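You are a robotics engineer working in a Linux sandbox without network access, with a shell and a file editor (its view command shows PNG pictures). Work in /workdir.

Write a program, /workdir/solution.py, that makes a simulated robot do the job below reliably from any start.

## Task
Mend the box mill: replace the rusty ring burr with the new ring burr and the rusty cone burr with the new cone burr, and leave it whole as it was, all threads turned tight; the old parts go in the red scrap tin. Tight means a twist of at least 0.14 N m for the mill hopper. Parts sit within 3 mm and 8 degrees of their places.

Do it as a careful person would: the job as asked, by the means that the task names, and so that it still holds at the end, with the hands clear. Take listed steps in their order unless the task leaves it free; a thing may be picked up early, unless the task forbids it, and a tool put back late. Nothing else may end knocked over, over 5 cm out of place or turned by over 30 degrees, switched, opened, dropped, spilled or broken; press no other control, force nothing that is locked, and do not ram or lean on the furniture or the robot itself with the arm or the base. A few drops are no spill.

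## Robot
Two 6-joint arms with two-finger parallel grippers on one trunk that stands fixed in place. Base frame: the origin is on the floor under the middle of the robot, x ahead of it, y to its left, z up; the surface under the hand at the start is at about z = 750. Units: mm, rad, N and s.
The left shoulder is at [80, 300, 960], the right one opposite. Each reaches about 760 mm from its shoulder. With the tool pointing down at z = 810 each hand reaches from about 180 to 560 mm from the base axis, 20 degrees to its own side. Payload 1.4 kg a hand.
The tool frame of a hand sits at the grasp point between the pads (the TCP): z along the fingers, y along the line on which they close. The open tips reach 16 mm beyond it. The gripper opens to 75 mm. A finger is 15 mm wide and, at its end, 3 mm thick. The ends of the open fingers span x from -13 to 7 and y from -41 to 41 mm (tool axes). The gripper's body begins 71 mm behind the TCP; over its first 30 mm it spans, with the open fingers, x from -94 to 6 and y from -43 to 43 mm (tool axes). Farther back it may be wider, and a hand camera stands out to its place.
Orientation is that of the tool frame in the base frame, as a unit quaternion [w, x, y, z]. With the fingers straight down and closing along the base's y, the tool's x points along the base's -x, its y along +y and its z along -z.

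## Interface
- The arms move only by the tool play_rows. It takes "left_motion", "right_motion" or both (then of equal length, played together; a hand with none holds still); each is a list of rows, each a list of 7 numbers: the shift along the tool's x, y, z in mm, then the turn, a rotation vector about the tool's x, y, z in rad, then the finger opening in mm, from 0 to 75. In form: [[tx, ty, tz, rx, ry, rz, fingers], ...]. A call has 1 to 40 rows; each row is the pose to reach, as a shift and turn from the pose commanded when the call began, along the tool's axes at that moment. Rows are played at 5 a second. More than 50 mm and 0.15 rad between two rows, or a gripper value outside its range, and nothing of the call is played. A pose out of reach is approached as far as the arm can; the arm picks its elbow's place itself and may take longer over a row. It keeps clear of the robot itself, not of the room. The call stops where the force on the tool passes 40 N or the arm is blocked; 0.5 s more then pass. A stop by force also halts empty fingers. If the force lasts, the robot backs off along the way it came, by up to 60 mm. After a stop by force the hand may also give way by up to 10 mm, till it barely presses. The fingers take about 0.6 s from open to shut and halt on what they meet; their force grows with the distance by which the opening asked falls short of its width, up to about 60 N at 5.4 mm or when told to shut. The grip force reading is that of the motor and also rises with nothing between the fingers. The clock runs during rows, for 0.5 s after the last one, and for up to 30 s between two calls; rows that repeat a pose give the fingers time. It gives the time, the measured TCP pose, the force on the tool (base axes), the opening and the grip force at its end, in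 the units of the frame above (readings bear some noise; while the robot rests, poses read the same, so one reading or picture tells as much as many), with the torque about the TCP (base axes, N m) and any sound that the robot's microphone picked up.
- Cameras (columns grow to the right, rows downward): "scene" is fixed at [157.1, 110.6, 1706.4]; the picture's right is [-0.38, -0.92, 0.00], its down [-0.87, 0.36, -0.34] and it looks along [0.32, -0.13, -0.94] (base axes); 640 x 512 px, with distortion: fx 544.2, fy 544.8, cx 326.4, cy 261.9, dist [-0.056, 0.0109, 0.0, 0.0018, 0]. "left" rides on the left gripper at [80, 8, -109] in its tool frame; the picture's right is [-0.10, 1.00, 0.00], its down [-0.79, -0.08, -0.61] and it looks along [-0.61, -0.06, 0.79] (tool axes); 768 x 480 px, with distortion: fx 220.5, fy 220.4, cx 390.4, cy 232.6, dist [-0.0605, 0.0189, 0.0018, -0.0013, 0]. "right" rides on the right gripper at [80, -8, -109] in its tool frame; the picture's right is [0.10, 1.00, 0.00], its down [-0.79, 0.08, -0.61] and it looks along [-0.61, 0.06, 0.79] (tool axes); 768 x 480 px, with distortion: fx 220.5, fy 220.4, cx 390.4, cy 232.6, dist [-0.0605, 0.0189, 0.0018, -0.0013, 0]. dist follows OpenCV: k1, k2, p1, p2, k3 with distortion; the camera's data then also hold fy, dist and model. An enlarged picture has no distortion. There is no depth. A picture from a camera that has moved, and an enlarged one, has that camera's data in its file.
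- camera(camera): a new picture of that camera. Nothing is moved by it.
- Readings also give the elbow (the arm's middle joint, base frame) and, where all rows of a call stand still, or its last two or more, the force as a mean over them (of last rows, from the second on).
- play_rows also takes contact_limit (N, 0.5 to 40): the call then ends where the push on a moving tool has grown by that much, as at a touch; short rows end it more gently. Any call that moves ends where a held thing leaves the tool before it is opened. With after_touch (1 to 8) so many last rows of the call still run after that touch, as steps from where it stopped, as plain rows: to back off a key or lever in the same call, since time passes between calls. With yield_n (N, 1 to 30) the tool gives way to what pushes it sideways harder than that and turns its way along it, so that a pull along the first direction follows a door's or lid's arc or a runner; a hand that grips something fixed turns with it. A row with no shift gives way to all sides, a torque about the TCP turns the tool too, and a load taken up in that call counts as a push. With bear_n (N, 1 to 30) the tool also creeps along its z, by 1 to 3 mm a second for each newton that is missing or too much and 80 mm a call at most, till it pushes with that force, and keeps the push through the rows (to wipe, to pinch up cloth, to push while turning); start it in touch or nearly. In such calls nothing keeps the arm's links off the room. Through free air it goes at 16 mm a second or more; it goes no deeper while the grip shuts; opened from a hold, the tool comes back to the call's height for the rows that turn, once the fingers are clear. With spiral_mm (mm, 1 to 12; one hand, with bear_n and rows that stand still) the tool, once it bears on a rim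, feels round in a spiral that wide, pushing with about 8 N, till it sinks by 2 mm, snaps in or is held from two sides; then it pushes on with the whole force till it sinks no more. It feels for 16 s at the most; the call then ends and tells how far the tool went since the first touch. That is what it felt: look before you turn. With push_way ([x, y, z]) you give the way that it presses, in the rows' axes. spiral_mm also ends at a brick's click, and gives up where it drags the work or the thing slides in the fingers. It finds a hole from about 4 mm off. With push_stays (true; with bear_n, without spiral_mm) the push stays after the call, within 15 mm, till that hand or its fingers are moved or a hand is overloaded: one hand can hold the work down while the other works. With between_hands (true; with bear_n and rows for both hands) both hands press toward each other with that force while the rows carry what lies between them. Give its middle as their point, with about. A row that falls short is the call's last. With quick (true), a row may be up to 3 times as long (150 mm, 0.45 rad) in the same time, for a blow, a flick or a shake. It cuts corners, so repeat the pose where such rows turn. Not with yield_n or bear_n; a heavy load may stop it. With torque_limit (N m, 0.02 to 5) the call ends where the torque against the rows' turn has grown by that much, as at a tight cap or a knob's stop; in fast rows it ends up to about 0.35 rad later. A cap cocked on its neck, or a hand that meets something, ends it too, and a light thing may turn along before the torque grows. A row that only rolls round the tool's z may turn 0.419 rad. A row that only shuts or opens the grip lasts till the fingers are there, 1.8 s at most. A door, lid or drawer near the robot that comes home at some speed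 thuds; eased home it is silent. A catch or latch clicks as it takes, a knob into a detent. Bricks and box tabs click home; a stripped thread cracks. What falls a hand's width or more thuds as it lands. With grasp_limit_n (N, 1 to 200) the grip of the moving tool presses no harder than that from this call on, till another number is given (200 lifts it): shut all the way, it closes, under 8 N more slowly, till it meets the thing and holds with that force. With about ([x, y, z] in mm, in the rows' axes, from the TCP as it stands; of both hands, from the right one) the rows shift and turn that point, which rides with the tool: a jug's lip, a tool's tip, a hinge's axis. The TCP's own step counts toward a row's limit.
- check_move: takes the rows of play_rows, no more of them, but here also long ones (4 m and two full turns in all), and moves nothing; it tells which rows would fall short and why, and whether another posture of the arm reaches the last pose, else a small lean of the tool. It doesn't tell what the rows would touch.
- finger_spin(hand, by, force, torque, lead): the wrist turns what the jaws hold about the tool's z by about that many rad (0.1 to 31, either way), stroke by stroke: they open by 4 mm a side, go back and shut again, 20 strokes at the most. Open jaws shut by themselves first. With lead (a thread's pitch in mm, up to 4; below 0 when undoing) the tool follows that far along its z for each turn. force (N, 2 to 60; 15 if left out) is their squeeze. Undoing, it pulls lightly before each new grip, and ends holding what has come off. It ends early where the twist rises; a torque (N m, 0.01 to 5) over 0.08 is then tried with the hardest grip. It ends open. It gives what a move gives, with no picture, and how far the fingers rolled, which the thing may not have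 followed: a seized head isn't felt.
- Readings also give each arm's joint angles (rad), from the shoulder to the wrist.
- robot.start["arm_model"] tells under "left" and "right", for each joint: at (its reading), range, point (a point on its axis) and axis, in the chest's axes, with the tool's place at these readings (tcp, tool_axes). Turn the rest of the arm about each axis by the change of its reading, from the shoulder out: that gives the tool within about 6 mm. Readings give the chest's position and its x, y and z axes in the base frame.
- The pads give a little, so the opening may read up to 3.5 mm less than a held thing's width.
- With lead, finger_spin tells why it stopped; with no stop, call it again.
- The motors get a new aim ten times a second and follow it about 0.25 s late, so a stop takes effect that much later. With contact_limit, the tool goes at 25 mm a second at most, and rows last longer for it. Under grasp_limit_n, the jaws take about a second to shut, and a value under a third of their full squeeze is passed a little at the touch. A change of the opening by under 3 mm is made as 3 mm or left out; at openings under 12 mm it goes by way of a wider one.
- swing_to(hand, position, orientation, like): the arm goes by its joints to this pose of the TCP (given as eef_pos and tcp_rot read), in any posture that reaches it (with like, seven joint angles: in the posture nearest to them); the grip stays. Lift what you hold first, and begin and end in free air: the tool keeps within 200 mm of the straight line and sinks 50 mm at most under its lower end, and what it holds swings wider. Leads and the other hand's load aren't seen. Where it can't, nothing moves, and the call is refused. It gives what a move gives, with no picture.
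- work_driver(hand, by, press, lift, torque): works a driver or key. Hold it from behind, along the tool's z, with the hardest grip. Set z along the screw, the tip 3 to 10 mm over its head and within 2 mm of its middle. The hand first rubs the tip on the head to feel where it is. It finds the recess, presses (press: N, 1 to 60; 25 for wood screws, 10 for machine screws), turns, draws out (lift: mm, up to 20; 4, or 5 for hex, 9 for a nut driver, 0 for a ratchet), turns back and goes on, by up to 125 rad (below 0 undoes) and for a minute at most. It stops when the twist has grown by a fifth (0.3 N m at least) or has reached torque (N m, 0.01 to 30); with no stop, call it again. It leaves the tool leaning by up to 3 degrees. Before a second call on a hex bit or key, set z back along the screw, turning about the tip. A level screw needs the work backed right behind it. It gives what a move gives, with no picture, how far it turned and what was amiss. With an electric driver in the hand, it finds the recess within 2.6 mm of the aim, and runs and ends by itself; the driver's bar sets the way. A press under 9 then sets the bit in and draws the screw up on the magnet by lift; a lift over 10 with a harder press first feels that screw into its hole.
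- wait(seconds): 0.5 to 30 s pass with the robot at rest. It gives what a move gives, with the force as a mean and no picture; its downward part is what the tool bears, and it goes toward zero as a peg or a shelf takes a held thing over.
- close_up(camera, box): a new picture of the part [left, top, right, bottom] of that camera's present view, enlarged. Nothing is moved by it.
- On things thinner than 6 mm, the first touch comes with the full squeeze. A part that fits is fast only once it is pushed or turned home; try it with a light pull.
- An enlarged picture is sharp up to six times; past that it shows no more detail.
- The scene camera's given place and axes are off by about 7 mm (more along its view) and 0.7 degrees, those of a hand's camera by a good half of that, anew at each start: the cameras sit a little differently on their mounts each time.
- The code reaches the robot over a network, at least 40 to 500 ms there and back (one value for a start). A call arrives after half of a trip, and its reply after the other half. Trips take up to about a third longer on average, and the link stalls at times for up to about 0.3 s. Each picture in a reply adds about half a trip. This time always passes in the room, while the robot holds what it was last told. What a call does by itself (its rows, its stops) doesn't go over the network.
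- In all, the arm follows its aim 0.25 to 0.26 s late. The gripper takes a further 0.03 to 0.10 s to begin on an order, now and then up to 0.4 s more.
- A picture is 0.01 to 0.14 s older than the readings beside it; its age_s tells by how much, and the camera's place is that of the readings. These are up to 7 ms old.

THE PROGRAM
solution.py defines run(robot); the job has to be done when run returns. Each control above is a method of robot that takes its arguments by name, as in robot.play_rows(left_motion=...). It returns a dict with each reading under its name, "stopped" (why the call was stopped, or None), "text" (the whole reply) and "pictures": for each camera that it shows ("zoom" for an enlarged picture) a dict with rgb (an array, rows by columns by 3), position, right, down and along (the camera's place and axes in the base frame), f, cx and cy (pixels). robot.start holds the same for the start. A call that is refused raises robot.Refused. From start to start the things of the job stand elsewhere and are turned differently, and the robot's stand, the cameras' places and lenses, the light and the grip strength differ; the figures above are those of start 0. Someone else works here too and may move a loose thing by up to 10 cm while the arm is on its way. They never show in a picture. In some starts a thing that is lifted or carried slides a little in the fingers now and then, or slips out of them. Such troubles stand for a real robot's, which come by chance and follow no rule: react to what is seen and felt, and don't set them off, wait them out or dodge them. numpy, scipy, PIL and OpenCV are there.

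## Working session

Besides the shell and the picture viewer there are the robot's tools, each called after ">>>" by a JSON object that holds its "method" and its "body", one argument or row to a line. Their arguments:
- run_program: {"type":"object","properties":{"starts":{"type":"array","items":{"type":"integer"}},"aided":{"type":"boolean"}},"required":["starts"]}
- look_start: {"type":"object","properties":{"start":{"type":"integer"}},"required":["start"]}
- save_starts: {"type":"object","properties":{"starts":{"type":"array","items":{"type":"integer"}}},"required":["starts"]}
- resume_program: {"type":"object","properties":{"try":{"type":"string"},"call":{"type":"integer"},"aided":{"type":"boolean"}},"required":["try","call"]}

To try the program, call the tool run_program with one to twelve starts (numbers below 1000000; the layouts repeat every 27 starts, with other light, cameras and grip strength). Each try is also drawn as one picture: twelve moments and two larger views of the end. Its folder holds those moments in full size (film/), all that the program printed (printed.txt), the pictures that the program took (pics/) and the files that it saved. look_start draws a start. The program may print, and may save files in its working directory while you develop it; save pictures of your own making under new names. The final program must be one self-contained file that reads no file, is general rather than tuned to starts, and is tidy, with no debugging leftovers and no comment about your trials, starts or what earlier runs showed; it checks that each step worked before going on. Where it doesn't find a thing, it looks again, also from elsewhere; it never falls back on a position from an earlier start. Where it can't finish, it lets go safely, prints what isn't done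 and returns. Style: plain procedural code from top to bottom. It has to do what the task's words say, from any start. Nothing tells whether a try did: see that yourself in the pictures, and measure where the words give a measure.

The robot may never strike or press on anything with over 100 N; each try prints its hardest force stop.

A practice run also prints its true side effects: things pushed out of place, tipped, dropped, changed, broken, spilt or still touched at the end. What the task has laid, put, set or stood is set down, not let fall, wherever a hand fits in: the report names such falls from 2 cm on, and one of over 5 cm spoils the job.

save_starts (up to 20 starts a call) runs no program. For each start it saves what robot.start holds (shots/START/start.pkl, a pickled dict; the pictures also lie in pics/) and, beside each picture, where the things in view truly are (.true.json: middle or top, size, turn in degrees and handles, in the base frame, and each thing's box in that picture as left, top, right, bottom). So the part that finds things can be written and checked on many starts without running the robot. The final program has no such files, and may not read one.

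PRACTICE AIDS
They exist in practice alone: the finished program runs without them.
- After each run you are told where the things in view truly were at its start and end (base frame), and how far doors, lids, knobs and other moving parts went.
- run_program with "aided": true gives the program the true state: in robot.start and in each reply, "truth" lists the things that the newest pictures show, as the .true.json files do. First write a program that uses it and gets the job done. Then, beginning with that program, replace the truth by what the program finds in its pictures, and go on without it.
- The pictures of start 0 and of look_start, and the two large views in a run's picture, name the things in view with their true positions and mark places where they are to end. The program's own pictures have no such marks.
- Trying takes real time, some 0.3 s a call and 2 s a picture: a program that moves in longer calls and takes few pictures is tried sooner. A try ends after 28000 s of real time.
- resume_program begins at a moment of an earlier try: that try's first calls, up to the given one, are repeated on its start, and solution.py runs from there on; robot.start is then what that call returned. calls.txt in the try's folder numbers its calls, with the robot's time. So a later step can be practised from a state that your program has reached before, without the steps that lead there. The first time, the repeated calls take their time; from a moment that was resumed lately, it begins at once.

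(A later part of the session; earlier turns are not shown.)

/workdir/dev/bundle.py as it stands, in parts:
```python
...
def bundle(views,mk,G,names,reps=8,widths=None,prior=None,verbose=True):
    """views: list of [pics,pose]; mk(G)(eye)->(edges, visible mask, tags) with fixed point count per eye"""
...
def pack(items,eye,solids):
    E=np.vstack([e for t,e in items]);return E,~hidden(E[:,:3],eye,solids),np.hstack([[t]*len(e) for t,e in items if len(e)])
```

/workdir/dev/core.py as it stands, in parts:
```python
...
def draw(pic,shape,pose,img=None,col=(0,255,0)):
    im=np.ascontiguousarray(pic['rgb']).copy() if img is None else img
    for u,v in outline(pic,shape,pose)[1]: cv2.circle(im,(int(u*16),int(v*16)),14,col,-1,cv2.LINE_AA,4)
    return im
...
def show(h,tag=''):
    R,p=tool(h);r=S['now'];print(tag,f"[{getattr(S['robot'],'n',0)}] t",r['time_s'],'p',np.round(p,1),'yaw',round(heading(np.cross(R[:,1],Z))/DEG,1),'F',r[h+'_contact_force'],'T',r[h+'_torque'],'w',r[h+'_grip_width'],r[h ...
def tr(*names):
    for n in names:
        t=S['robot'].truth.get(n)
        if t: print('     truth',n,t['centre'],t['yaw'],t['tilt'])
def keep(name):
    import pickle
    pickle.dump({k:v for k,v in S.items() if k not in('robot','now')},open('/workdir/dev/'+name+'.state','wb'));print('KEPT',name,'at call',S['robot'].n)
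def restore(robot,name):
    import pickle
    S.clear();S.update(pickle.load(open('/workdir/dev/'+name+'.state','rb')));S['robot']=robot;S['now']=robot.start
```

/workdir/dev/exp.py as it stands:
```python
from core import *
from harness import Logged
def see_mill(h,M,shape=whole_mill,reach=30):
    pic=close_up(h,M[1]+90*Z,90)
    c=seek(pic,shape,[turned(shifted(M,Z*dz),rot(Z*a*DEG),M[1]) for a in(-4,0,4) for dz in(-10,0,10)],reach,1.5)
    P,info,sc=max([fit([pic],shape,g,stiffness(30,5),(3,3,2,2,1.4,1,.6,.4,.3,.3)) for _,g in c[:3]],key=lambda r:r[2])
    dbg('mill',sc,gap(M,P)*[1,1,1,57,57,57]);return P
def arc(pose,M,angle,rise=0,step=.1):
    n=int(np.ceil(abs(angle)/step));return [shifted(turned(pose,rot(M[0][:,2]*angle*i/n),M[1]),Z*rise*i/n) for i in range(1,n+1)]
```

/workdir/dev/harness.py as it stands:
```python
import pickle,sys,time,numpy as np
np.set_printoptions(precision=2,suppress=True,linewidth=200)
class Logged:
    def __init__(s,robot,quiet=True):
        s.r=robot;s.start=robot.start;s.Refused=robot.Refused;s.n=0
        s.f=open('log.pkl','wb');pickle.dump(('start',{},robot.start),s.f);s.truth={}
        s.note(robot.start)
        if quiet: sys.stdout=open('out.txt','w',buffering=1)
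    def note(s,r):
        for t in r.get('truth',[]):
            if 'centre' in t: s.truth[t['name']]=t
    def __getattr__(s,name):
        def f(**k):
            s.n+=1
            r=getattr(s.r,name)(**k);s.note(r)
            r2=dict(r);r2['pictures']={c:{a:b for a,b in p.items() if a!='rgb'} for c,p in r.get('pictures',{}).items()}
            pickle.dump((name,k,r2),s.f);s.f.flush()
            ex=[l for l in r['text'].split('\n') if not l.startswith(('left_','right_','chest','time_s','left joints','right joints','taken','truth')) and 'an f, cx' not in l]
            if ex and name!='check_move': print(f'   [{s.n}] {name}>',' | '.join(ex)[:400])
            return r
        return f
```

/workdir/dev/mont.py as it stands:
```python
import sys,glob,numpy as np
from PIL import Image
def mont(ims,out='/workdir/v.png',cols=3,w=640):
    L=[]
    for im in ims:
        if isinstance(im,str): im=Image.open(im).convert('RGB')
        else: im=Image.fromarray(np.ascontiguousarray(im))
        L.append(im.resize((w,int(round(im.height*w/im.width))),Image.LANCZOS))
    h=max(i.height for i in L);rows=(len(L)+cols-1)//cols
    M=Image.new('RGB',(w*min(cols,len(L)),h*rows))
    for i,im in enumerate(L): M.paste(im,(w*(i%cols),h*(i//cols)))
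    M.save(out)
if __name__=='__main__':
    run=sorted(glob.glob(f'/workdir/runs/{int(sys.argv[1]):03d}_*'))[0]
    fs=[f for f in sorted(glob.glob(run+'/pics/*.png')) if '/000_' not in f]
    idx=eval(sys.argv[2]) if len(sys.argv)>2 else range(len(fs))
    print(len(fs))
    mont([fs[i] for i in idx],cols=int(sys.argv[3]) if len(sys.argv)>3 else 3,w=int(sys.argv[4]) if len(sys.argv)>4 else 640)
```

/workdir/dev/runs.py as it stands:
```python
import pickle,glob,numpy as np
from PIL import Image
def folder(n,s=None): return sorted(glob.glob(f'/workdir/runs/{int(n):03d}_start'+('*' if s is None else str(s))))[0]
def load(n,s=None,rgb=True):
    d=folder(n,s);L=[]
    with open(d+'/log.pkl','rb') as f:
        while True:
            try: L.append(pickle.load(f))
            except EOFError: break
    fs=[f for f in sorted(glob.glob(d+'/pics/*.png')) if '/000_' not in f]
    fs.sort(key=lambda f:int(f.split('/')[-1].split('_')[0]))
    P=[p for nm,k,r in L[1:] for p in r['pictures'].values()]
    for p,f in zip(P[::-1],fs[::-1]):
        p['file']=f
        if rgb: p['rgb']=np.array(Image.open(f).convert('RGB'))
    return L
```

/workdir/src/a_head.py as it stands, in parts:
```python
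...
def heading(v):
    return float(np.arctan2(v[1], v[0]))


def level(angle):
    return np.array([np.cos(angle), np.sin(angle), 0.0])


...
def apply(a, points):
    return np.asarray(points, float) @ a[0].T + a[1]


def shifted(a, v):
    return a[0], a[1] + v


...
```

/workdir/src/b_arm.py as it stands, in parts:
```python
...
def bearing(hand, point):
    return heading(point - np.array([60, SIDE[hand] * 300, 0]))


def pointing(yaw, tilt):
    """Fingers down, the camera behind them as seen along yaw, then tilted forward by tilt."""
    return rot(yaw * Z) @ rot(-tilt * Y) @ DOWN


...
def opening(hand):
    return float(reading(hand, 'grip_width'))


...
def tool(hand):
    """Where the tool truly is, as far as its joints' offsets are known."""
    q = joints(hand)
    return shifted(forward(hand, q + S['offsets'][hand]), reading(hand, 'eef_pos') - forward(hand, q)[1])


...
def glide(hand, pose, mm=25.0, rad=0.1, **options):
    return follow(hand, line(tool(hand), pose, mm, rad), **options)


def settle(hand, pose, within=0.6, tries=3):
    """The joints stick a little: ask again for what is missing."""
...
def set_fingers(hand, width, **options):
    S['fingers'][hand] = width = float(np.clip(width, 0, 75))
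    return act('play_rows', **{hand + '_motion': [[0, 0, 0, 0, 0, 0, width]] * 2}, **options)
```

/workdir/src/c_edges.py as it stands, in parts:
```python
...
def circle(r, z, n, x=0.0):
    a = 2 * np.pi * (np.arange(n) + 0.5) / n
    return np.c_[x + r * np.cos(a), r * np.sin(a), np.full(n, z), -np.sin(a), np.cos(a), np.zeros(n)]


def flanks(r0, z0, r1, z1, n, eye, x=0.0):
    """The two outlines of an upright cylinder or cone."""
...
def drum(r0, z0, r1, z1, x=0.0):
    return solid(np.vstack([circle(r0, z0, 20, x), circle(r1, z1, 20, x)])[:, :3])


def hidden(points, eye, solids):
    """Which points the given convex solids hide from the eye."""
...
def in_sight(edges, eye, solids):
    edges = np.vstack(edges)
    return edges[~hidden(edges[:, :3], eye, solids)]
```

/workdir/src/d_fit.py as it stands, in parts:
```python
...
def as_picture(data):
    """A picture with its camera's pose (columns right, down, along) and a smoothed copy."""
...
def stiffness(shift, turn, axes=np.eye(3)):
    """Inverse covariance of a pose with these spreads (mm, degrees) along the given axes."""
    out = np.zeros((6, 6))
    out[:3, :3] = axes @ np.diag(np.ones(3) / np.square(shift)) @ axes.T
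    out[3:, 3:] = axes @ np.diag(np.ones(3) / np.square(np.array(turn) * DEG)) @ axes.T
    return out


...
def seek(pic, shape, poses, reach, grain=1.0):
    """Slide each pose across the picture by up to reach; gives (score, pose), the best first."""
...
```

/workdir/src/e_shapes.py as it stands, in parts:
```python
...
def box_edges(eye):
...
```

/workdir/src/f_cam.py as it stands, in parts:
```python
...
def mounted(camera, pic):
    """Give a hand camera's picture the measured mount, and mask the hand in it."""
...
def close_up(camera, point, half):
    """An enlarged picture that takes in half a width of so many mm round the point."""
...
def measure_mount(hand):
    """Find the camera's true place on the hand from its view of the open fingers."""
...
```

```bash
cd /workdir; cat runs/010_start0/out.txt; python3 dev/mont.py 10 "range(-12,0)" 3 600
```

```text
shut [3] t 159.6 p [472.5 221.6 875. ] yaw -10.9 F [-3.5, 1.0, 0.2] T [0.01, -0.01, -0.01] w 56.1 36.1
turn [4] t 161.3 p [471.8 220.7 875. ] yaw 17.4 F [-2.8, 1.5, 0.6] T [-0.12, -0.08, -0.12] w 56.1 36.5
     truth mill hopper [465.0, 223.0, 864.0] -90.0 0
up [5] t 162.3 p [471.2 221.7 879.4] yaw 17.6 F [-1.7, -0.8, -1.9] T [0.01, -0.01, 0.01] w 56.1 36.0
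     truth mill hopper [464.0, 223.0, 868.0] -89.0 1
     truth box mill [465.0, 223.0, 826.0] -122.0 0
up [6] t 163.3 p [471.4 221.8 887.4] yaw 17.6 F [0.3, 0.1, -1.8] T [0.0, -0.02, -0.04] w 56.1 36.5
     truth mill hopper [464.0, 223.0, 876.0] -89.0 1
     truth box mill [465.0, 223.0, 826.0] -122.0 0
up [7] t 164.3 p [471.  221.5 899.1] yaw 17.6 F [0.4, -0.3, -2.9] T [0.01, 0.0, -0.02] w 56.1 36.4
     truth mill hopper [464.0, 223.0, 888.0] -89.0 1
     truth box mill [465.0, 223.0, 826.0] -122.0 0
up [8] t 165.3 p [471.3 221.1 908.4] yaw 17.6 F [-5.3, 1.2, -4.0] T [0.03, -0.06, -0.04] w 56.1 35.6
     truth mill hopper [464.0, 223.0, 897.0] -89.0 1
     truth box mill [465.0, 223.0, 826.0] -122.0 0
up [9] t 166.3 p [471.1 222.  918.5] yaw 17.7 F [-3.9, 0.5, -1.8] T [0.0, -0.01, -0.01] w 56.1 36.2
     truth mill hopper [464.0, 223.0, 908.0] -89.0 1
     truth box mill [465.0, 223.0, 826.0] -122.0 0
over [15] t 172.4 p [370.8 419.3 802.3] yaw 21.1 F [3.5, 3.1, -1.8] T [-0.03, 0.06, -0.09] w 56.1 36.1
   [16] play_rows> stopped in row 6 (left hand): the force on the tool changed by as much as was asked; the commanded pose now lies on the row's line, as far along as the tool got
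down [16] t 174.3 p [370.6 419.5 785.9] yaw 21.1 F [0.6, 0.2, -0.1] T [-0.05, 0.06, 0.0] w 56.1 36.0
     truth mill hopper [366.0, 420.0, 775.0] -86.0 0
     truth mill hopper [366.0, 420.0, 775.0] -86.0 0
KEPT e3 at call 31
13
```

View /workdir/v.png

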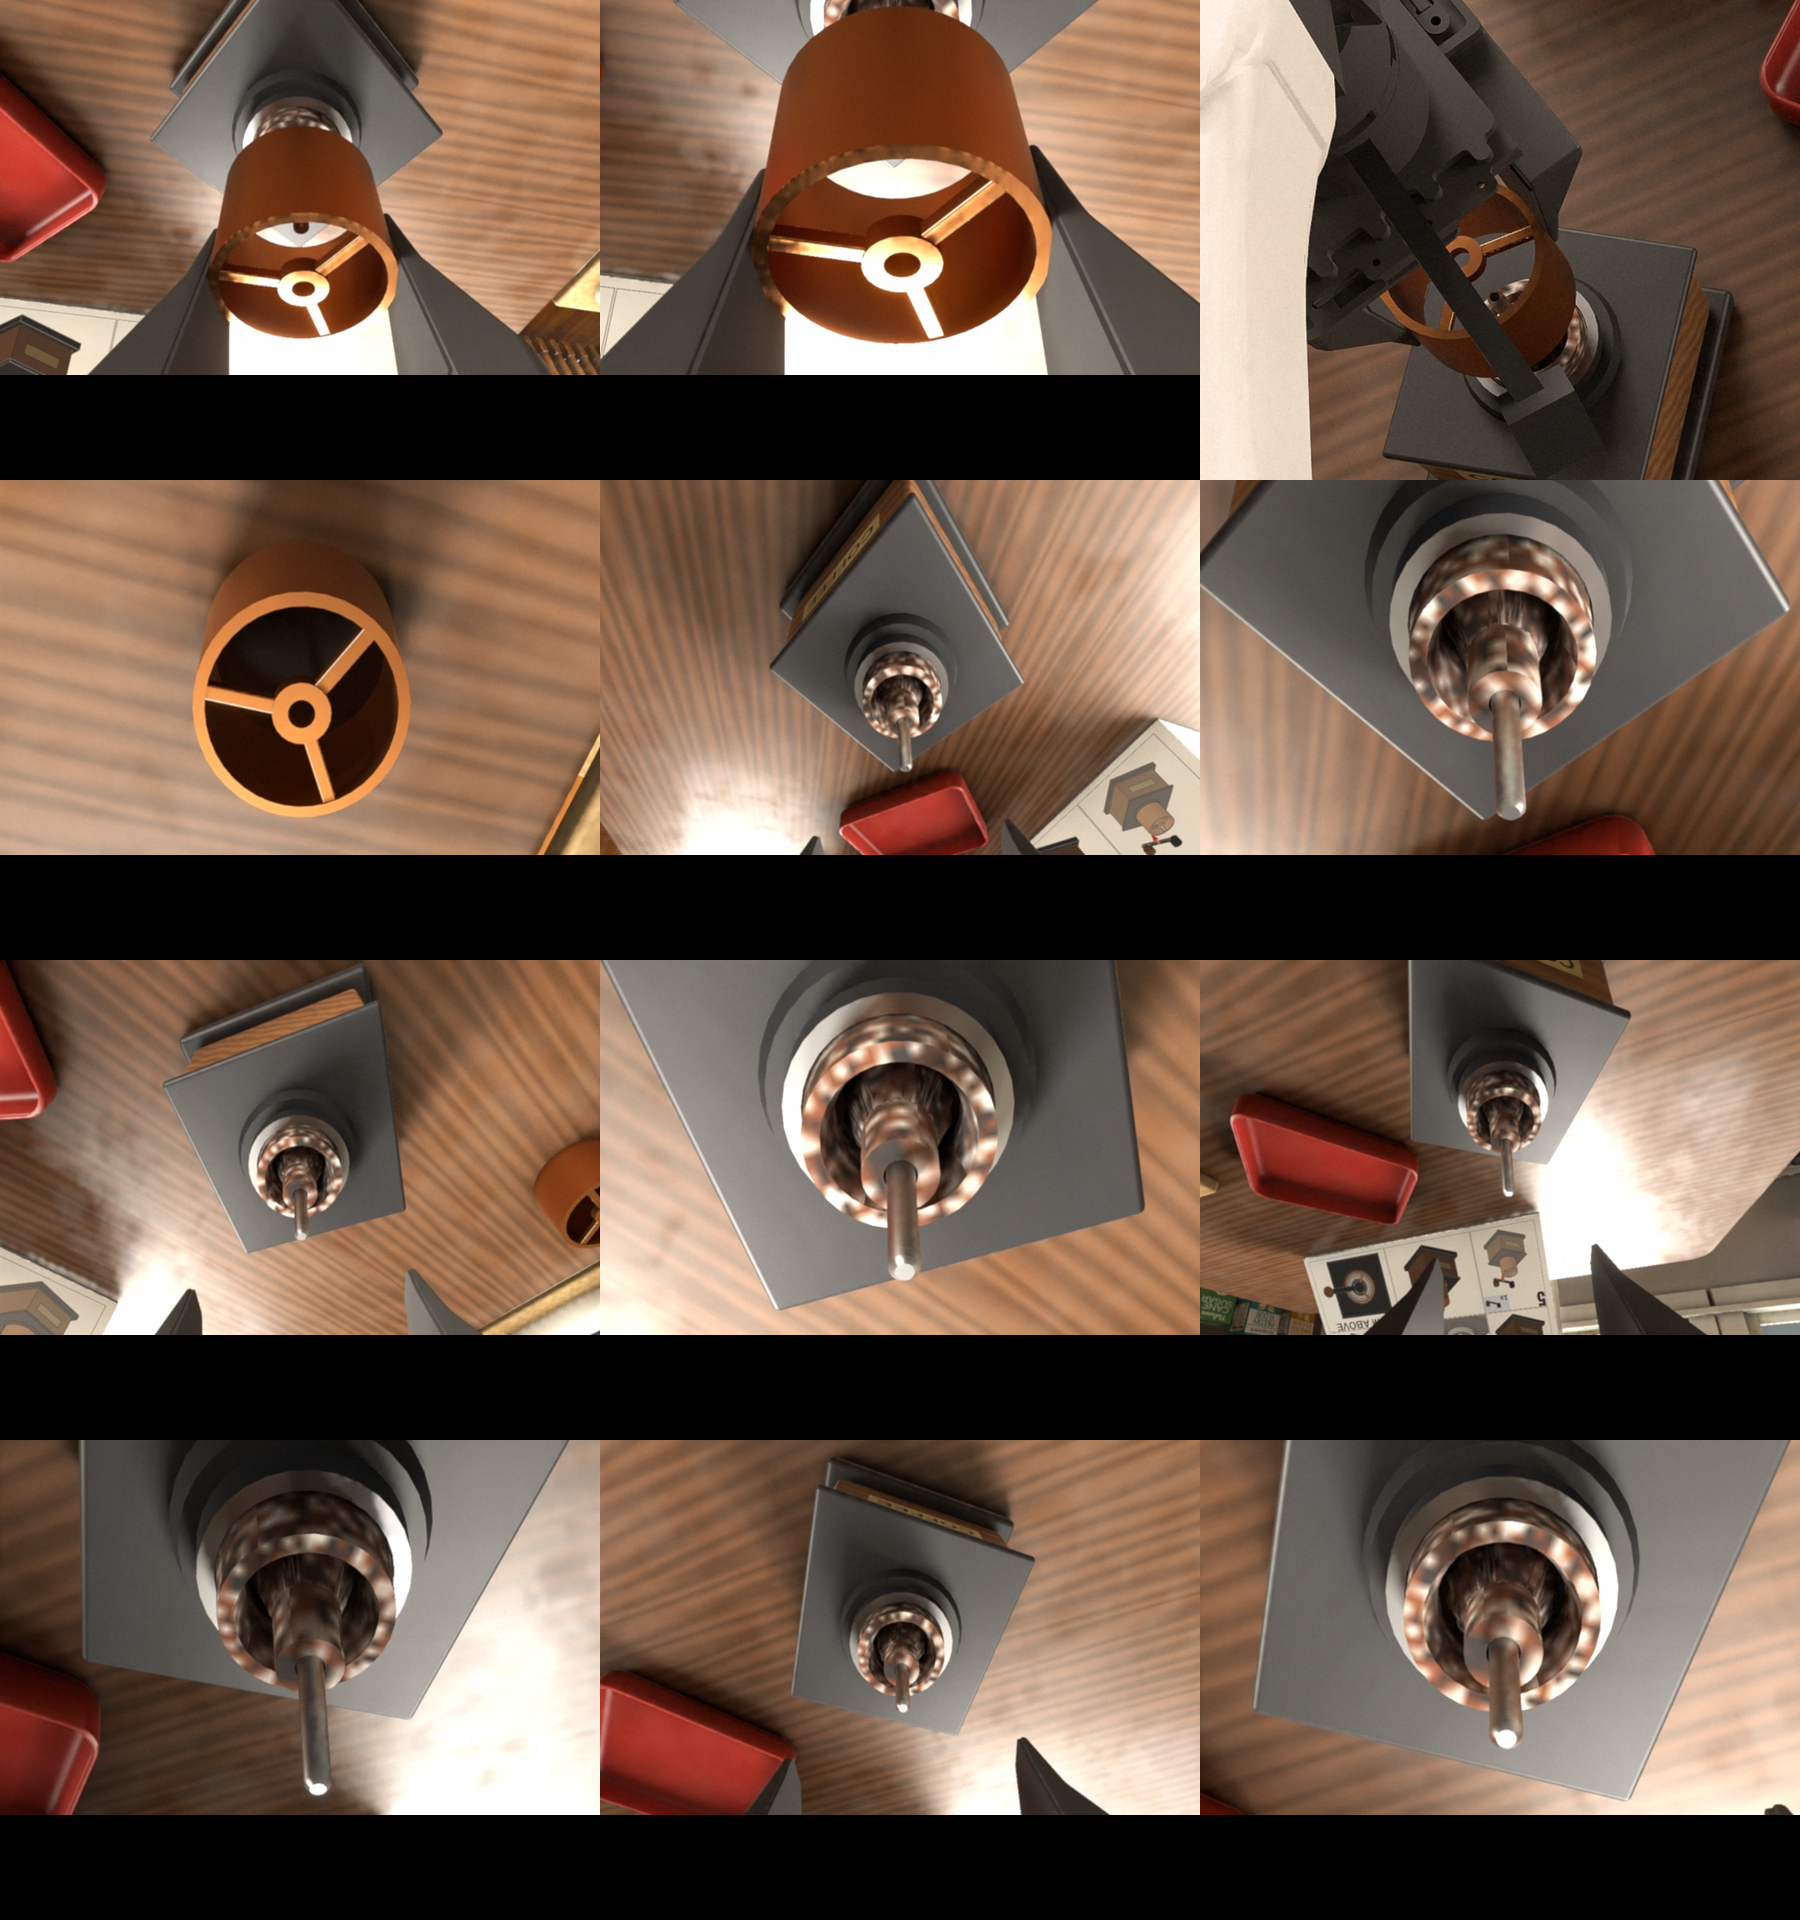

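```bash
cd /workdir; cat > solution.py <<'EOF'
import sys; sys.path.insert(0,'/workdir/dev')
from exp import *
def run(robot):
    robot=Logged(robot);restore(robot,'e3');h='left';M=S['M'];az=bearing(h,M[1])
    R=M[0]@pointing(az-heading(M[0][:,0]),8*DEG)
    for name,z,w,spot,hz in(('rusty cone burr',124,35,[330,150,750],39),('rusty ring burr',111,62,[330,220,750],26)):
        g=(R,apply(M,[0,0,z])+2*level(az)*0)
        set_fingers(h,w);glide(h,shifted(g,60*Z));glide(h,g,10);settle(h,g)
        set_fingers(h,0,grasp_limit_n=30);show(h,'shut');tr(name)
        close_up(h,tool(h)[1]-10*Z,35)
        p=tool(h)
        for i in range(1,9): glide(h,shifted(p,10*i*Z),5);show(h,'up');tr(name)
        close_up(h,tool(h)[1]-10*Z,35)
        spot=np.array(spot,float);R2=rot(Z*(bearing(h,spot)-az))@R
        glide(h,(R2,spot+200*Z));glide(h,(R2,spot+(hz+20)*Z));show(h,'over');close_up(h,tool(h)[1]-10*Z,35)
        glide(h,(R2,spot+(hz-8)*Z),5,contact_limit=6);show(h,'down');tr(name)
        set_fingers(h,75);glide(h,shifted(tool(h),40*Z));tr(name);close_up(h,spot+15*Z,30)
        glide(h,shifted(tool(h),130*Z))
    for a,t in((-1,.4),(1,.2),(0,.6),(0,.1)):
        glide(h,(pointing(az+a,t),M[1]+200*Z));close_up(h,M[1]+80*Z,85);close_up(h,M[1]+110*Z,35)
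    keep('e4')
EOF
```

```text
(no output)
```

```bash
cd /workdir; tail -3 runs/010_start0/calls.txt
```

```text
134 192.1 s play_rows
135 192.3 s close_up
136 192.5 s close_up
```

>>> {"method": "resume_program", "body": {
  "try": "010_start0",
  "call": 136,
  "aided": true
}}

```text
start 0: the program ran to its end; ended at 265 s after 62 calls; force stops 0; side effects: none; picture: runs/011_start0/film.png
truly, at the start (base frame, mm): box mill middle [465.0, 223.0, 826.0], turned -122.0 degrees; new ring burr middle [485.0, -137.0, 776.0], turned 26.0 degrees; new cone burr middle [478.0, -212.0, 783.0], turned -171.0 degrees; mill hopper middle [465.0, 223.0, 860.0], turned -122.0 degrees; mill crank middle [447.0, 194.0, 906.0], turned -122.0 degrees; rusty ring burr middle [465.0, 223.0, 845.0], turned -122.0 degrees; rusty cone burr middle [465.0, 223.0, 852.0], turned -122.0 degrees; red scrap tin top [550.0, 15.0, 754.0], turned 44.0 degrees; spares board middle [488.0, -200.0, 758.0], turned -90.0 degrees; red scrap tin middle [550.0, 15.0, 764.0], turned 44.0 degrees; shallow washing basket middle [410.0, 690.0, 772.0], turned 0.0 degrees; blue gym shorts middle [420.0, 698.0, 785.0], its own corners (two of the hem, then the upper outer ends) [[451.0, 741.0, 755.0], [353.0, 721.0, 755.0], [354.0, 759.0, 774.0], [430.0, 808.0, 756.0]], the middle of its top edge [334.0, 696.0, 807.0], 21% lying open
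truly, at the end (base frame, mm): box mill middle [465.0, 223.0, 826.0], turned -122.0 degrees; new ring burr middle [485.0, -137.0, 776.0], turned 26.0 degrees; new cone burr middle [478.0, -212.0, 783.0], turned -171.0 degrees; mill hopper middle [366.0, 420.0, 775.0], turned -86.0 degrees; mill crank middle [286.0, 296.0, 765.0], turned -104.0 degrees; rusty ring burr middle [322.0, 222.0, 760.0], turned -127.0 degrees; rusty cone burr middle [323.0, 152.0, 767.0], turned -140.0 degrees; red scrap tin top [550.0, 15.0, 754.0], turned 44.0 degrees; spares board middle [488.0, -200.0, 758.0], turned -90.0 degrees; red scrap tin middle [550.0, 15.0, 764.0], turned 44.0 degrees; box mill leaflet middle [810.0, 0.0, 883.0], turned -90.0 degrees
```

```bash
cd /workdir; cat runs/011_start0/out.txt; python3 dev/mont.py 11 "[-16,-15,-13,-12,-11,-9,-7,-5,-3]" 3 600
```

```text
shut [7] t 201.9 p [472.8 222.3 872.1] yaw -10.6 F [-0.3, 0.7, 0.1] T [-0.03, 0.01, 0.0] w 13.6 26.4
     truth rusty cone burr [465.0, 224.0, 852.0] -122.0 0
up [9] t 203.1 p [472.5 221.6 878.2] yaw -10.7 F [0.2, 0.8, -2.0] T [-0.01, -0.03, -0.02] w 13.6 26.0
     truth rusty cone burr [465.0, 224.0, 858.0] -122.0 0
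up [10] t 204.3 p [472.6 222.9 889.6] yaw -10.7 F [-0.6, 0.5, -2.3] T [0.01, 0.0, -0.01] w 13.6 26.6
     truth rusty cone burr [465.0, 224.0, 869.0] -122.0 1
up [11] t 205.5 p [472.9 222.9 904.1] yaw -10.6 F [2.0, 0.2, -0.3] T [0.0, 0.0, -0.01] w 13.6 26.1
     truth rusty cone burr [465.0, 223.0, 884.0] -122.0 1
up [12] t 206.6 p [472.5 222.2 914.5] yaw -10.6 F [-4.0, 0.9, -3.0] T [0.04, 0.01, 0.02] w 13.6 26.0
     truth rusty cone burr [464.0, 224.0, 894.0] -122.0 0
up [13] t 207.6 p [472.7 222.5 920.9] yaw -10.6 F [-1.5, 0.7, -2.3] T [0.02, 0.01, 0.03] w 13.6 25.7
     truth rusty cone burr [465.0, 224.0, 901.0] -122.0 0
up [14] t 208.8 p [473.  222.8 932.2] yaw -10.6 F [-9.4, 1.8, -3.5] T [-0.01, -0.06, 0.01] w 13.6 25.9
     truth rusty cone burr [465.0, 224.0, 912.0] -122.0 0
up [15] t 209.8 p [473.3 221.7 942.1] yaw -10.7 F [-2.9, 1.1, -0.8] T [0.02, -0.03, -0.02] w 13.6 26.9
     truth rusty cone burr [465.0, 223.0, 922.0] -122.0 0
up [16] t 211.0 p [471.9 221.9 951.5] yaw -10.7 F [-0.8, 0.8, -1.3] T [-0.02, -0.03, -0.02] w 13.6 26.5
     truth rusty cone burr [464.0, 223.0, 931.0] -122.0 0
over [19] t 215.1 p [330.4 150.3 811.4] yaw -29.0 F [0.0, -0.1, 0.5] T [0.07, 0.04, -0.01] w 13.6 25.9
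   [21] play_rows> stopped in row 7 (left hand): the force on the tool changed by as much as was asked; the commanded pose now lies on the row's line, as far along as the tool got
down [21] t 217.4 p [329.6 149.6 788. ] yaw -29.1 F [0.3, 0.7, 0.2] T [0.03, 0.03, 0.03] w 13.6 26.7
     truth rusty cone burr [323.0, 152.0, 767.0] -140.0 0
     truth rusty cone burr [323.0, 152.0, 767.0] -140.0 0
shut [32] t 231.6 p [472.7 223.6 859.9] yaw -10.6 F [-0.6, -0.9, 0.7] T [-0.05, 0.02, -0.03] w 40.5 29.1
     truth rusty ring burr [465.0, 224.0, 845.0] -121.0 0
up [34] t 232.8 p [471.8 223.5 864.3] yaw -10.5 F [-0.5, -0.6, -2.7] T [0.01, 0.01, 0.01] w 40.5 28.9
     truth rusty ring burr [464.0, 224.0, 849.0] -121.0 0
up [35] t 234.3 p [472.9 224.3 879. ] yaw -10.5 F [-3.7, -0.1, -3.0] T [0.05, 0.0, 0.06] w 40.5 29.2
     truth rusty ring burr [465.0, 224.0, 864.0] -121.0 0
up [36] t 235.5 p [472.6 224.7 890.6] yaw -10.6 F [6.8, -1.5, -1.7] T [0.06, 0.04, -0.05] w 40.5 29.1
     truth rusty ring burr [465.0, 225.0, 875.0] -121.0 0
up [37] t 236.5 p [472.4 223.3 899. ] yaw -10.9 F [4.7, -0.7, -1.6] T [0.03, 0.02, -0.04] w 40.5 29.1
     truth rusty ring burr [465.0, 225.0, 884.0] -121.0 0
up [38] t 237.7 p [472.6 223.4 909.4] yaw -10.8 F [0.2, 0.5, -0.9] T [-0.02, -0.04, 0.0] w 40.5 28.6
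     truth rusty ring burr [465.0, 225.0, 894.0] -121.0 0
up [39] t 238.9 p [472.1 223.4 919.5] yaw -10.4 F [0.4, -0.3, -2.9] T [0.01, -0.07, -0.02] w 40.5 29.1
     truth rusty ring burr [464.0, 224.0, 904.0] -121.0 0
up [40] t 240.1 p [472.4 222.6 930.2] yaw -10.8 F [2.0, -0.8, 0.0] T [0.04, 0.01, -0.04] w 40.5 29.5
     truth rusty ring burr [464.0, 224.0, 915.0] -121.0 0
up [41] t 241.1 p [473.2 223.6 943.9] yaw -10.5 F [-7.5, 1.1, -3.4] T [0.04, -0.03, -0.01] w 40.5 29.0
     truth rusty ring burr [465.0, 224.0, 929.0] -121.0 0
over [44] t 245.2 p [330.5 219.8 797.9] yaw -16.6 F [-0.5, -0.1, 1.2] T [-0.01, 0.07, 0.04] w 40.5 29.2
   [46] play_rows> stopped in row 6 (left hand): the force on the tool changed by as much as was asked; the commanded pose now lies on the row's line, as far along as the tool got
down [46] t 247.4 p [327.8 220.3 775.1] yaw -16.6 F [-0.6, -0.5, 0.1] T [0.03, 0.05, -0.02] w 40.5 28.7
     truth rusty ring burr [322.0, 222.0, 760.0] -127.0 0
     truth rusty ring burr [322.0, 222.0, 760.0] -127.0 0
KEPT e4 at call 62
17
```

View /workdir/v.png

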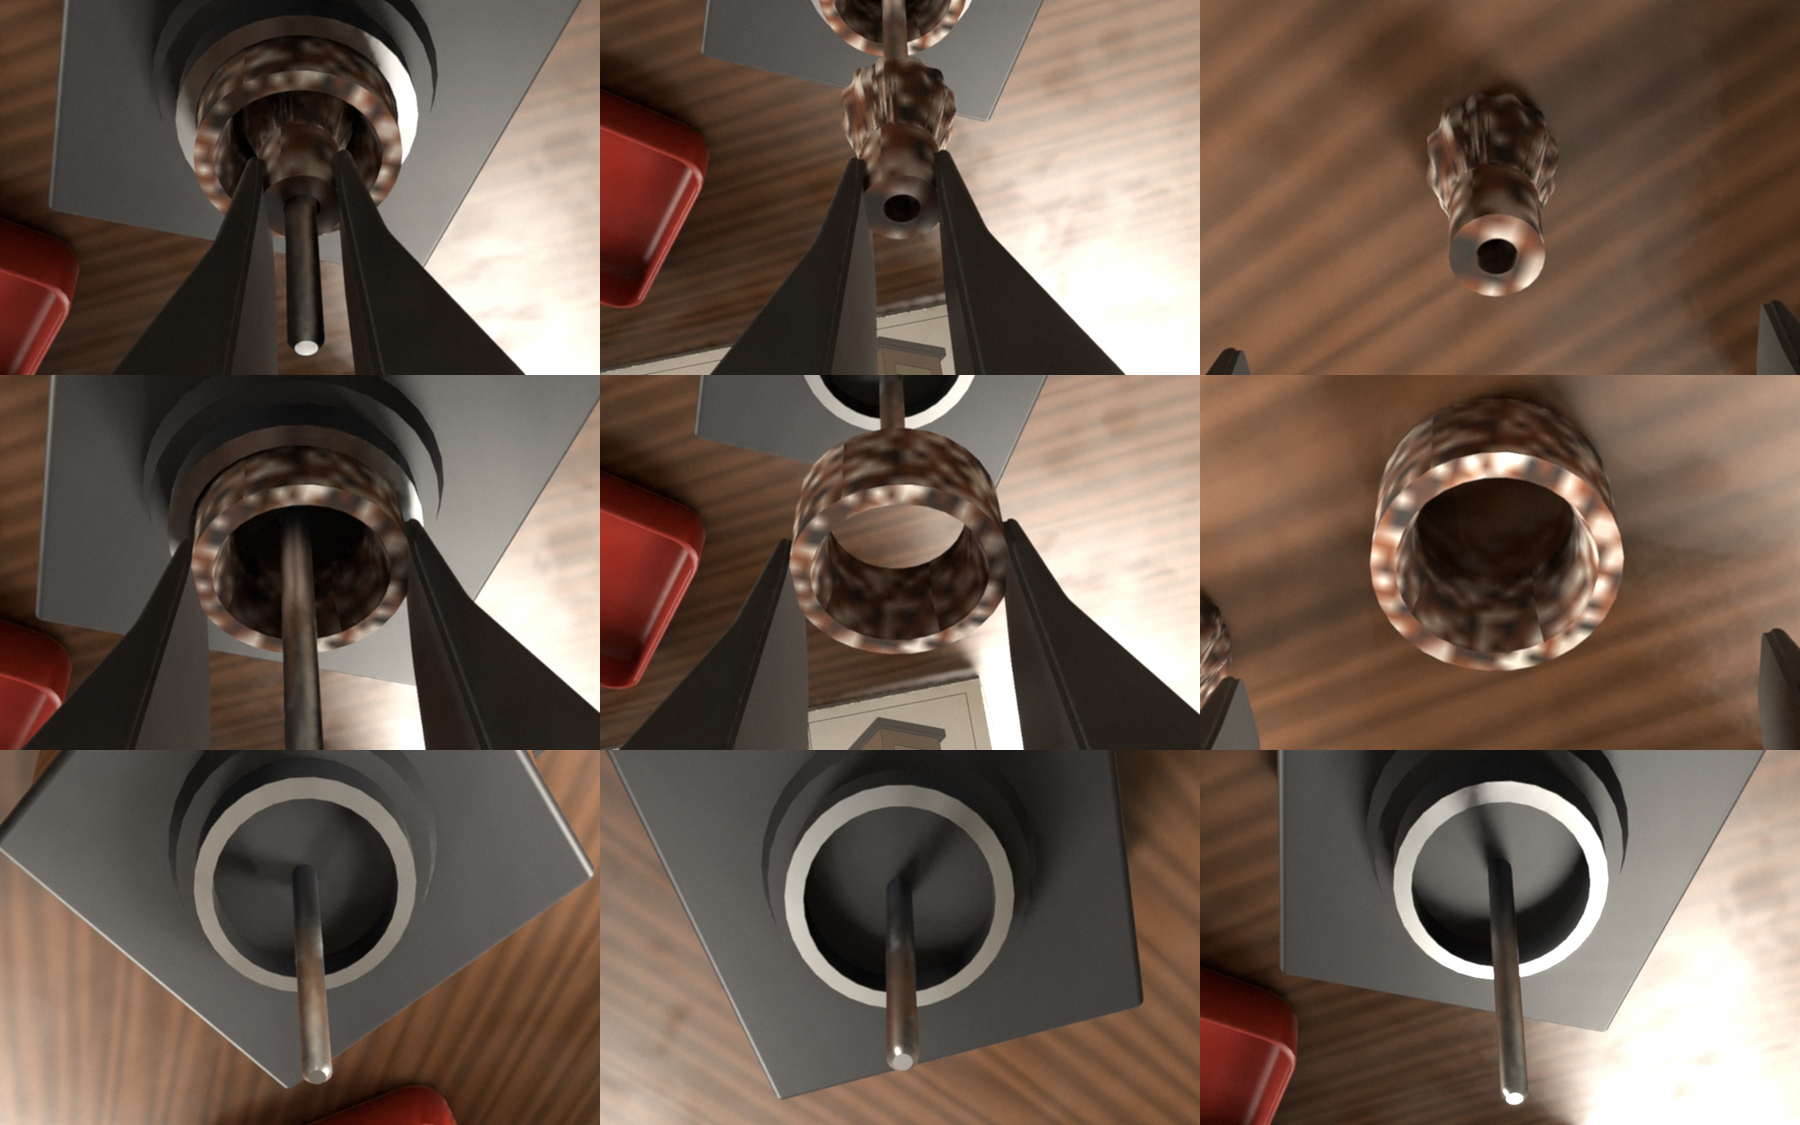

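```bash
cd /workdir/dev; cat > fit1.py <<'EOF'
from bundle import *
from runs import load
import pickle
from mont import mont
S.update(pickle.load(open('e4.state','rb')))
def pics_of(n,h='left'):
    out=[]
    for nm,k,r in load(n):
        if 'left_eef_pos' in r: S['now']=r
        if nm=='close_up' and k['camera']!='scene':
            p=mounted(k['camera'],as_picture(r['pictures']['zoom']));p['tool']=tool(k['camera']);p['w']=opening(k['camera']);out.append(p)
    return out
if __name__=='__main__':
    P=pics_of(11);M=S['M']
    def mk(G,eye):
        it=[('box',np.vstack(box_edges(eye))),('no',circle(G['no'],G['nz'],60)),('ni',circle(G['ni'],G['nz'],60)),('col',circle(G['cr'],G['cz'],60)),('floor',circle(G['ni'],G['fz'],40)),
           ('sp',flanks(G['sr'],100,G['sr'],148,20,eye)),('tip',circle(G['tr'],G['tz'],16))]
        E,ok,tag=pack(it,eye,BOX_SOLIDS+[drum(2.8,86,2.8,150)])
        m=tag=='floor';t=(G['nz']-E[m,2])/(eye[2]-E[m,2]);q=E[m,:3]+(eye-E[m,:3])*t[:,None];ok[m]&=np.hypot(q[:,0],q[:,1])<G['ni']-.5
        m=tag=='col';ok[m]&=~hidden(E[m,:3],eye,[drum(G['no']+.5,85,G['no']+.5,G['nz'])])
        return E,ok,tag
    G=dict(no=25.3,ni=21.4,nz=93,cr=31,cz=85,fz=85,sr=3,tr=2,tz=152)
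    views=[]
    for i in range(8,16,2):
        sh=lambda eye:in_sight(box_edges(eye),eye,BOX_SOLIDS)
        c=seek(P[i],sh,[shifted(M,Z*d) for d in(-4,0,4)],10,1)
        pose,_,sc=fit([P[i]],sh,c[0][1],stiffness(10,2));print(sc,gap(M,pose)*[1,1,1,57,57,57]);views.append([P[i:i+2],pose])
    bundle(views,mk,G,list(G),reps=12,widths=[1.5,1.5,1,1,1,.6,.6,.4,.4,.3,.3,.3])
    def sh(eye):
        E,ok,t=mk(G,eye);return E[ok]
    mont([draw(v[0][1],sh,v[1]) for v in views],cols=2,w=768)
EOF
python3 fit1.py
```

```text
0.8888471719466283 [ 1.87 -0.06  0.33 -0.41 -0.18  0.28]
0.9164267607495693 [ 0.44  0.52  0.08 -0.17 -0.1   0.27]
0.8824389406586003 [ 0.62  1.    1.   -0.26  0.3   0.18]
0.9301292263378396 [-0.38  0.46  0.31 -0.08  0.19  0.22]
{'no': 25.29, 'ni': 20.95, 'nz': 93.3, 'cr': 31.32, 'cz': 79.62, 'fz': 93.1, 'sr': 2.97, 'tr': 1.77, 'tz': 151.42} 
  res {'col': 0.1, 'box': 0.06, 'tip': 0.12, 'sp': 0.13, 'ni': 0.08, 'no': 0.07}
```

View /workdir/v.png

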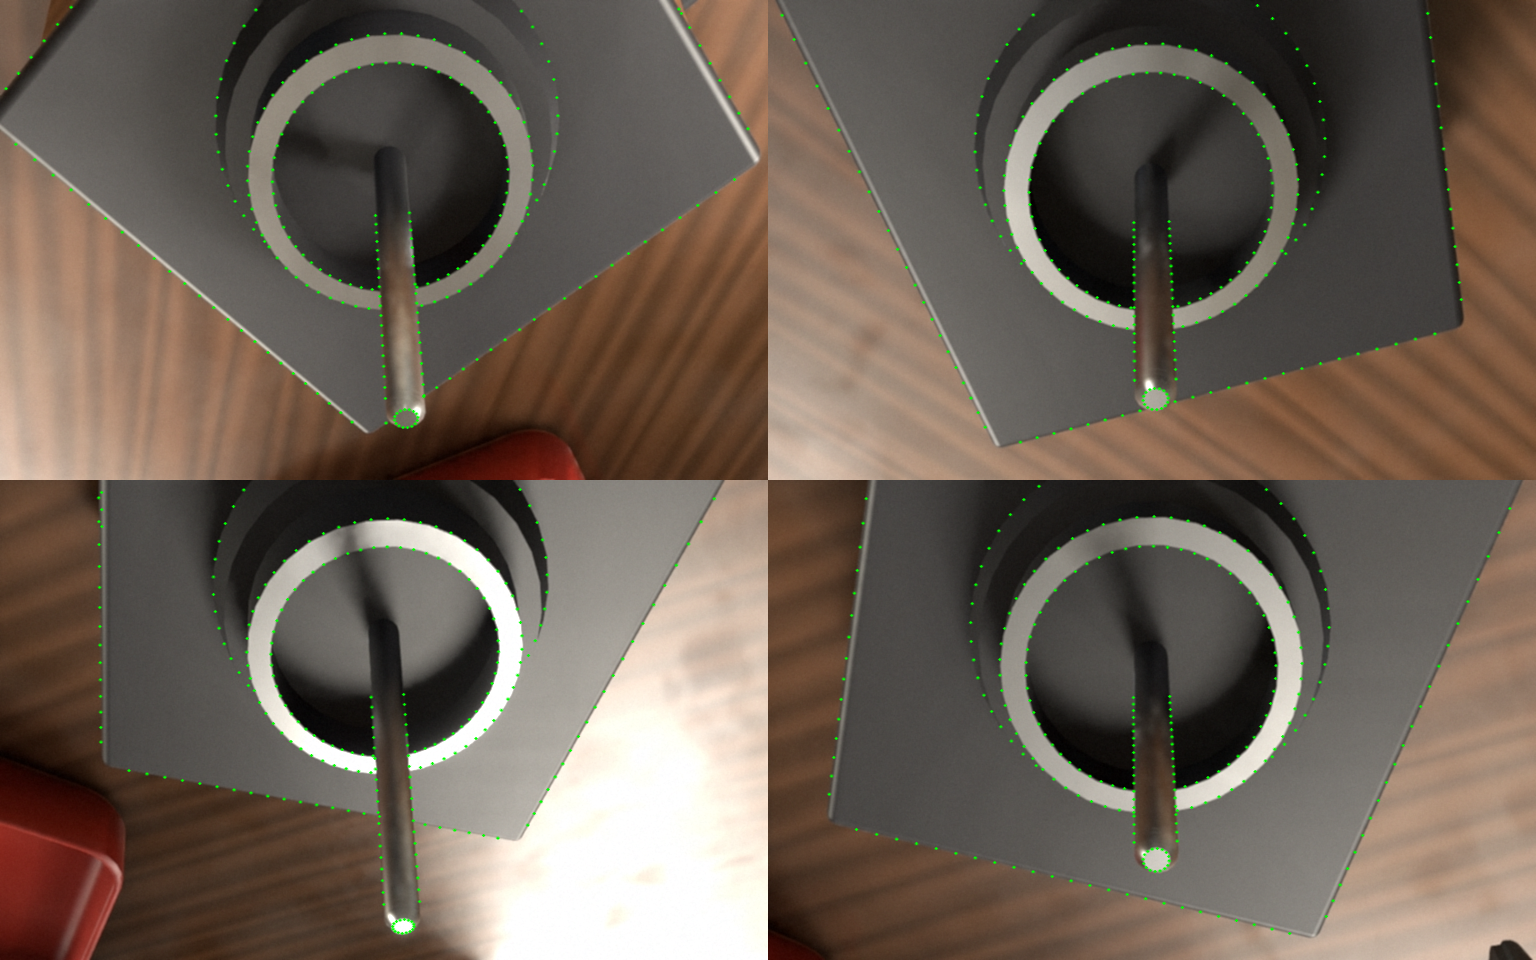

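```bash
cd /workdir; tail -1 runs/011_start0/calls.txt; cat > solution.py <<'EOF'
import sys; sys.path.insert(0,'/workdir/dev')
from exp import *
def run(robot):
    robot=Logged(robot);restore(robot,'e4');h='right'
    measure_mount(h)
    B=np.array([488,-200,758.]);RG=np.array([485,-137,776.]);C=np.array([478,-212,783.]);T=np.array([550,15,764.])
    az=bearing(h,B)
    for a,t,d in((-1.1,.4,150),(1.1,.2,150),(0,.6,170),(0,.15,140)):
        glide(h,(pointing(az+a,t),B+d*Z));close_up(h,B,100);close_up(h,RG,30);close_up(h,C,30);close_up(h,T,100)
    for P in(RG,C):
        for a,t in((-1.,.3),(0,.1),(1.,.5)):
            R=pointing(az+a,t);glide(h,(R,P+45*Z));close_up(h,P,30)
    glide(h,(pointing(az,.3),B+150*Z))
    az=bearing(h,T)
    for a,t,d in((-.8,.6,100),(.8,.6,100),(0,.5,120)):
        glide(h,(pointing(az+a,t),T+d*Z-50*level(az)));close_up(h,T,110)
    glide(h,(pointing(0,.1),np.array([380,-300,900.])))
    keep('e5')
EOF
```

```text
198 265.2 s close_up
```

>>> {"method": "resume_program", "body": {
  "try": "011_start0",
  "call": 198,
  "aided": true
}}

```text
start 0: the program ran to its end; ended at 317 s after 41 calls; force stops 0; side effects: none; picture: runs/012_start0/film.png
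truly, at the start (base frame, mm): box mill middle [465.0, 223.0, 826.0], turned -122.0 degrees; new ring burr middle [485.0, -137.0, 776.0], turned 26.0 degrees; new cone burr middle [478.0, -212.0, 783.0], turned -171.0 degrees; mill hopper middle [465.0, 223.0, 860.0], turned -122.0 degrees; mill crank middle [447.0, 194.0, 906.0], turned -122.0 degrees; rusty ring burr middle [465.0, 223.0, 845.0], turned -122.0 degrees; rusty cone burr middle [465.0, 223.0, 852.0], turned -122.0 degrees; red scrap tin top [550.0, 15.0, 754.0], turned 44.0 degrees; spares board middle [488.0, -200.0, 758.0], turned -90.0 degrees; red scrap tin middle [550.0, 15.0, 764.0], turned 44.0 degrees; shallow washing basket middle [410.0, 690.0, 772.0], turned 0.0 degrees; blue gym shorts middle [420.0, 698.0, 785.0], its own corners (two of the hem, then the upper outer ends) [[451.0, 741.0, 755.0], [353.0, 721.0, 755.0], [354.0, 759.0, 774.0], [430.0, 808.0, 756.0]], the middle of its top edge [334.0, 696.0, 807.0], 21% lying open
truly, at the end (base frame, mm): box mill middle [465.0, 223.0, 826.0], turned -122.0 degrees; new ring burr middle [485.0, -137.0, 776.0], turned 26.0 degrees; new cone burr middle [478.0, -212.0, 783.0], turned -171.0 degrees; mill hopper middle [366.0, 420.0, 775.0], turned -86.0 degrees; mill crank middle [286.0, 296.0, 765.0], turned -104.0 degrees; rusty ring burr middle [322.0, 222.0, 760.0], turned -127.0 degrees; rusty cone burr middle [323.0, 152.0, 767.0], turned -140.0 degrees; red scrap tin top [550.0, 15.0, 754.0], turned 44.0 degrees; spares board middle [488.0, -200.0, 758.0], turned -90.0 degrees; red scrap tin middle [550.0, 15.0, 764.0], turned 44.0 degrees; box mill leaflet middle [810.0, 0.0, 883.0], turned -90.0 degrees
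```

```bash
cd /workdir; cat runs/012_start0/out.txt; python3 dev/mont.py 12 "[-25,-21,-17,-9,-8,-7,-6,-5,-4,-3,-2,-1]" 3 600
```

```text
mount right 0.9 [-5.35 -0.06 -2.2 ]
KEPT e5 at call 41
27
```

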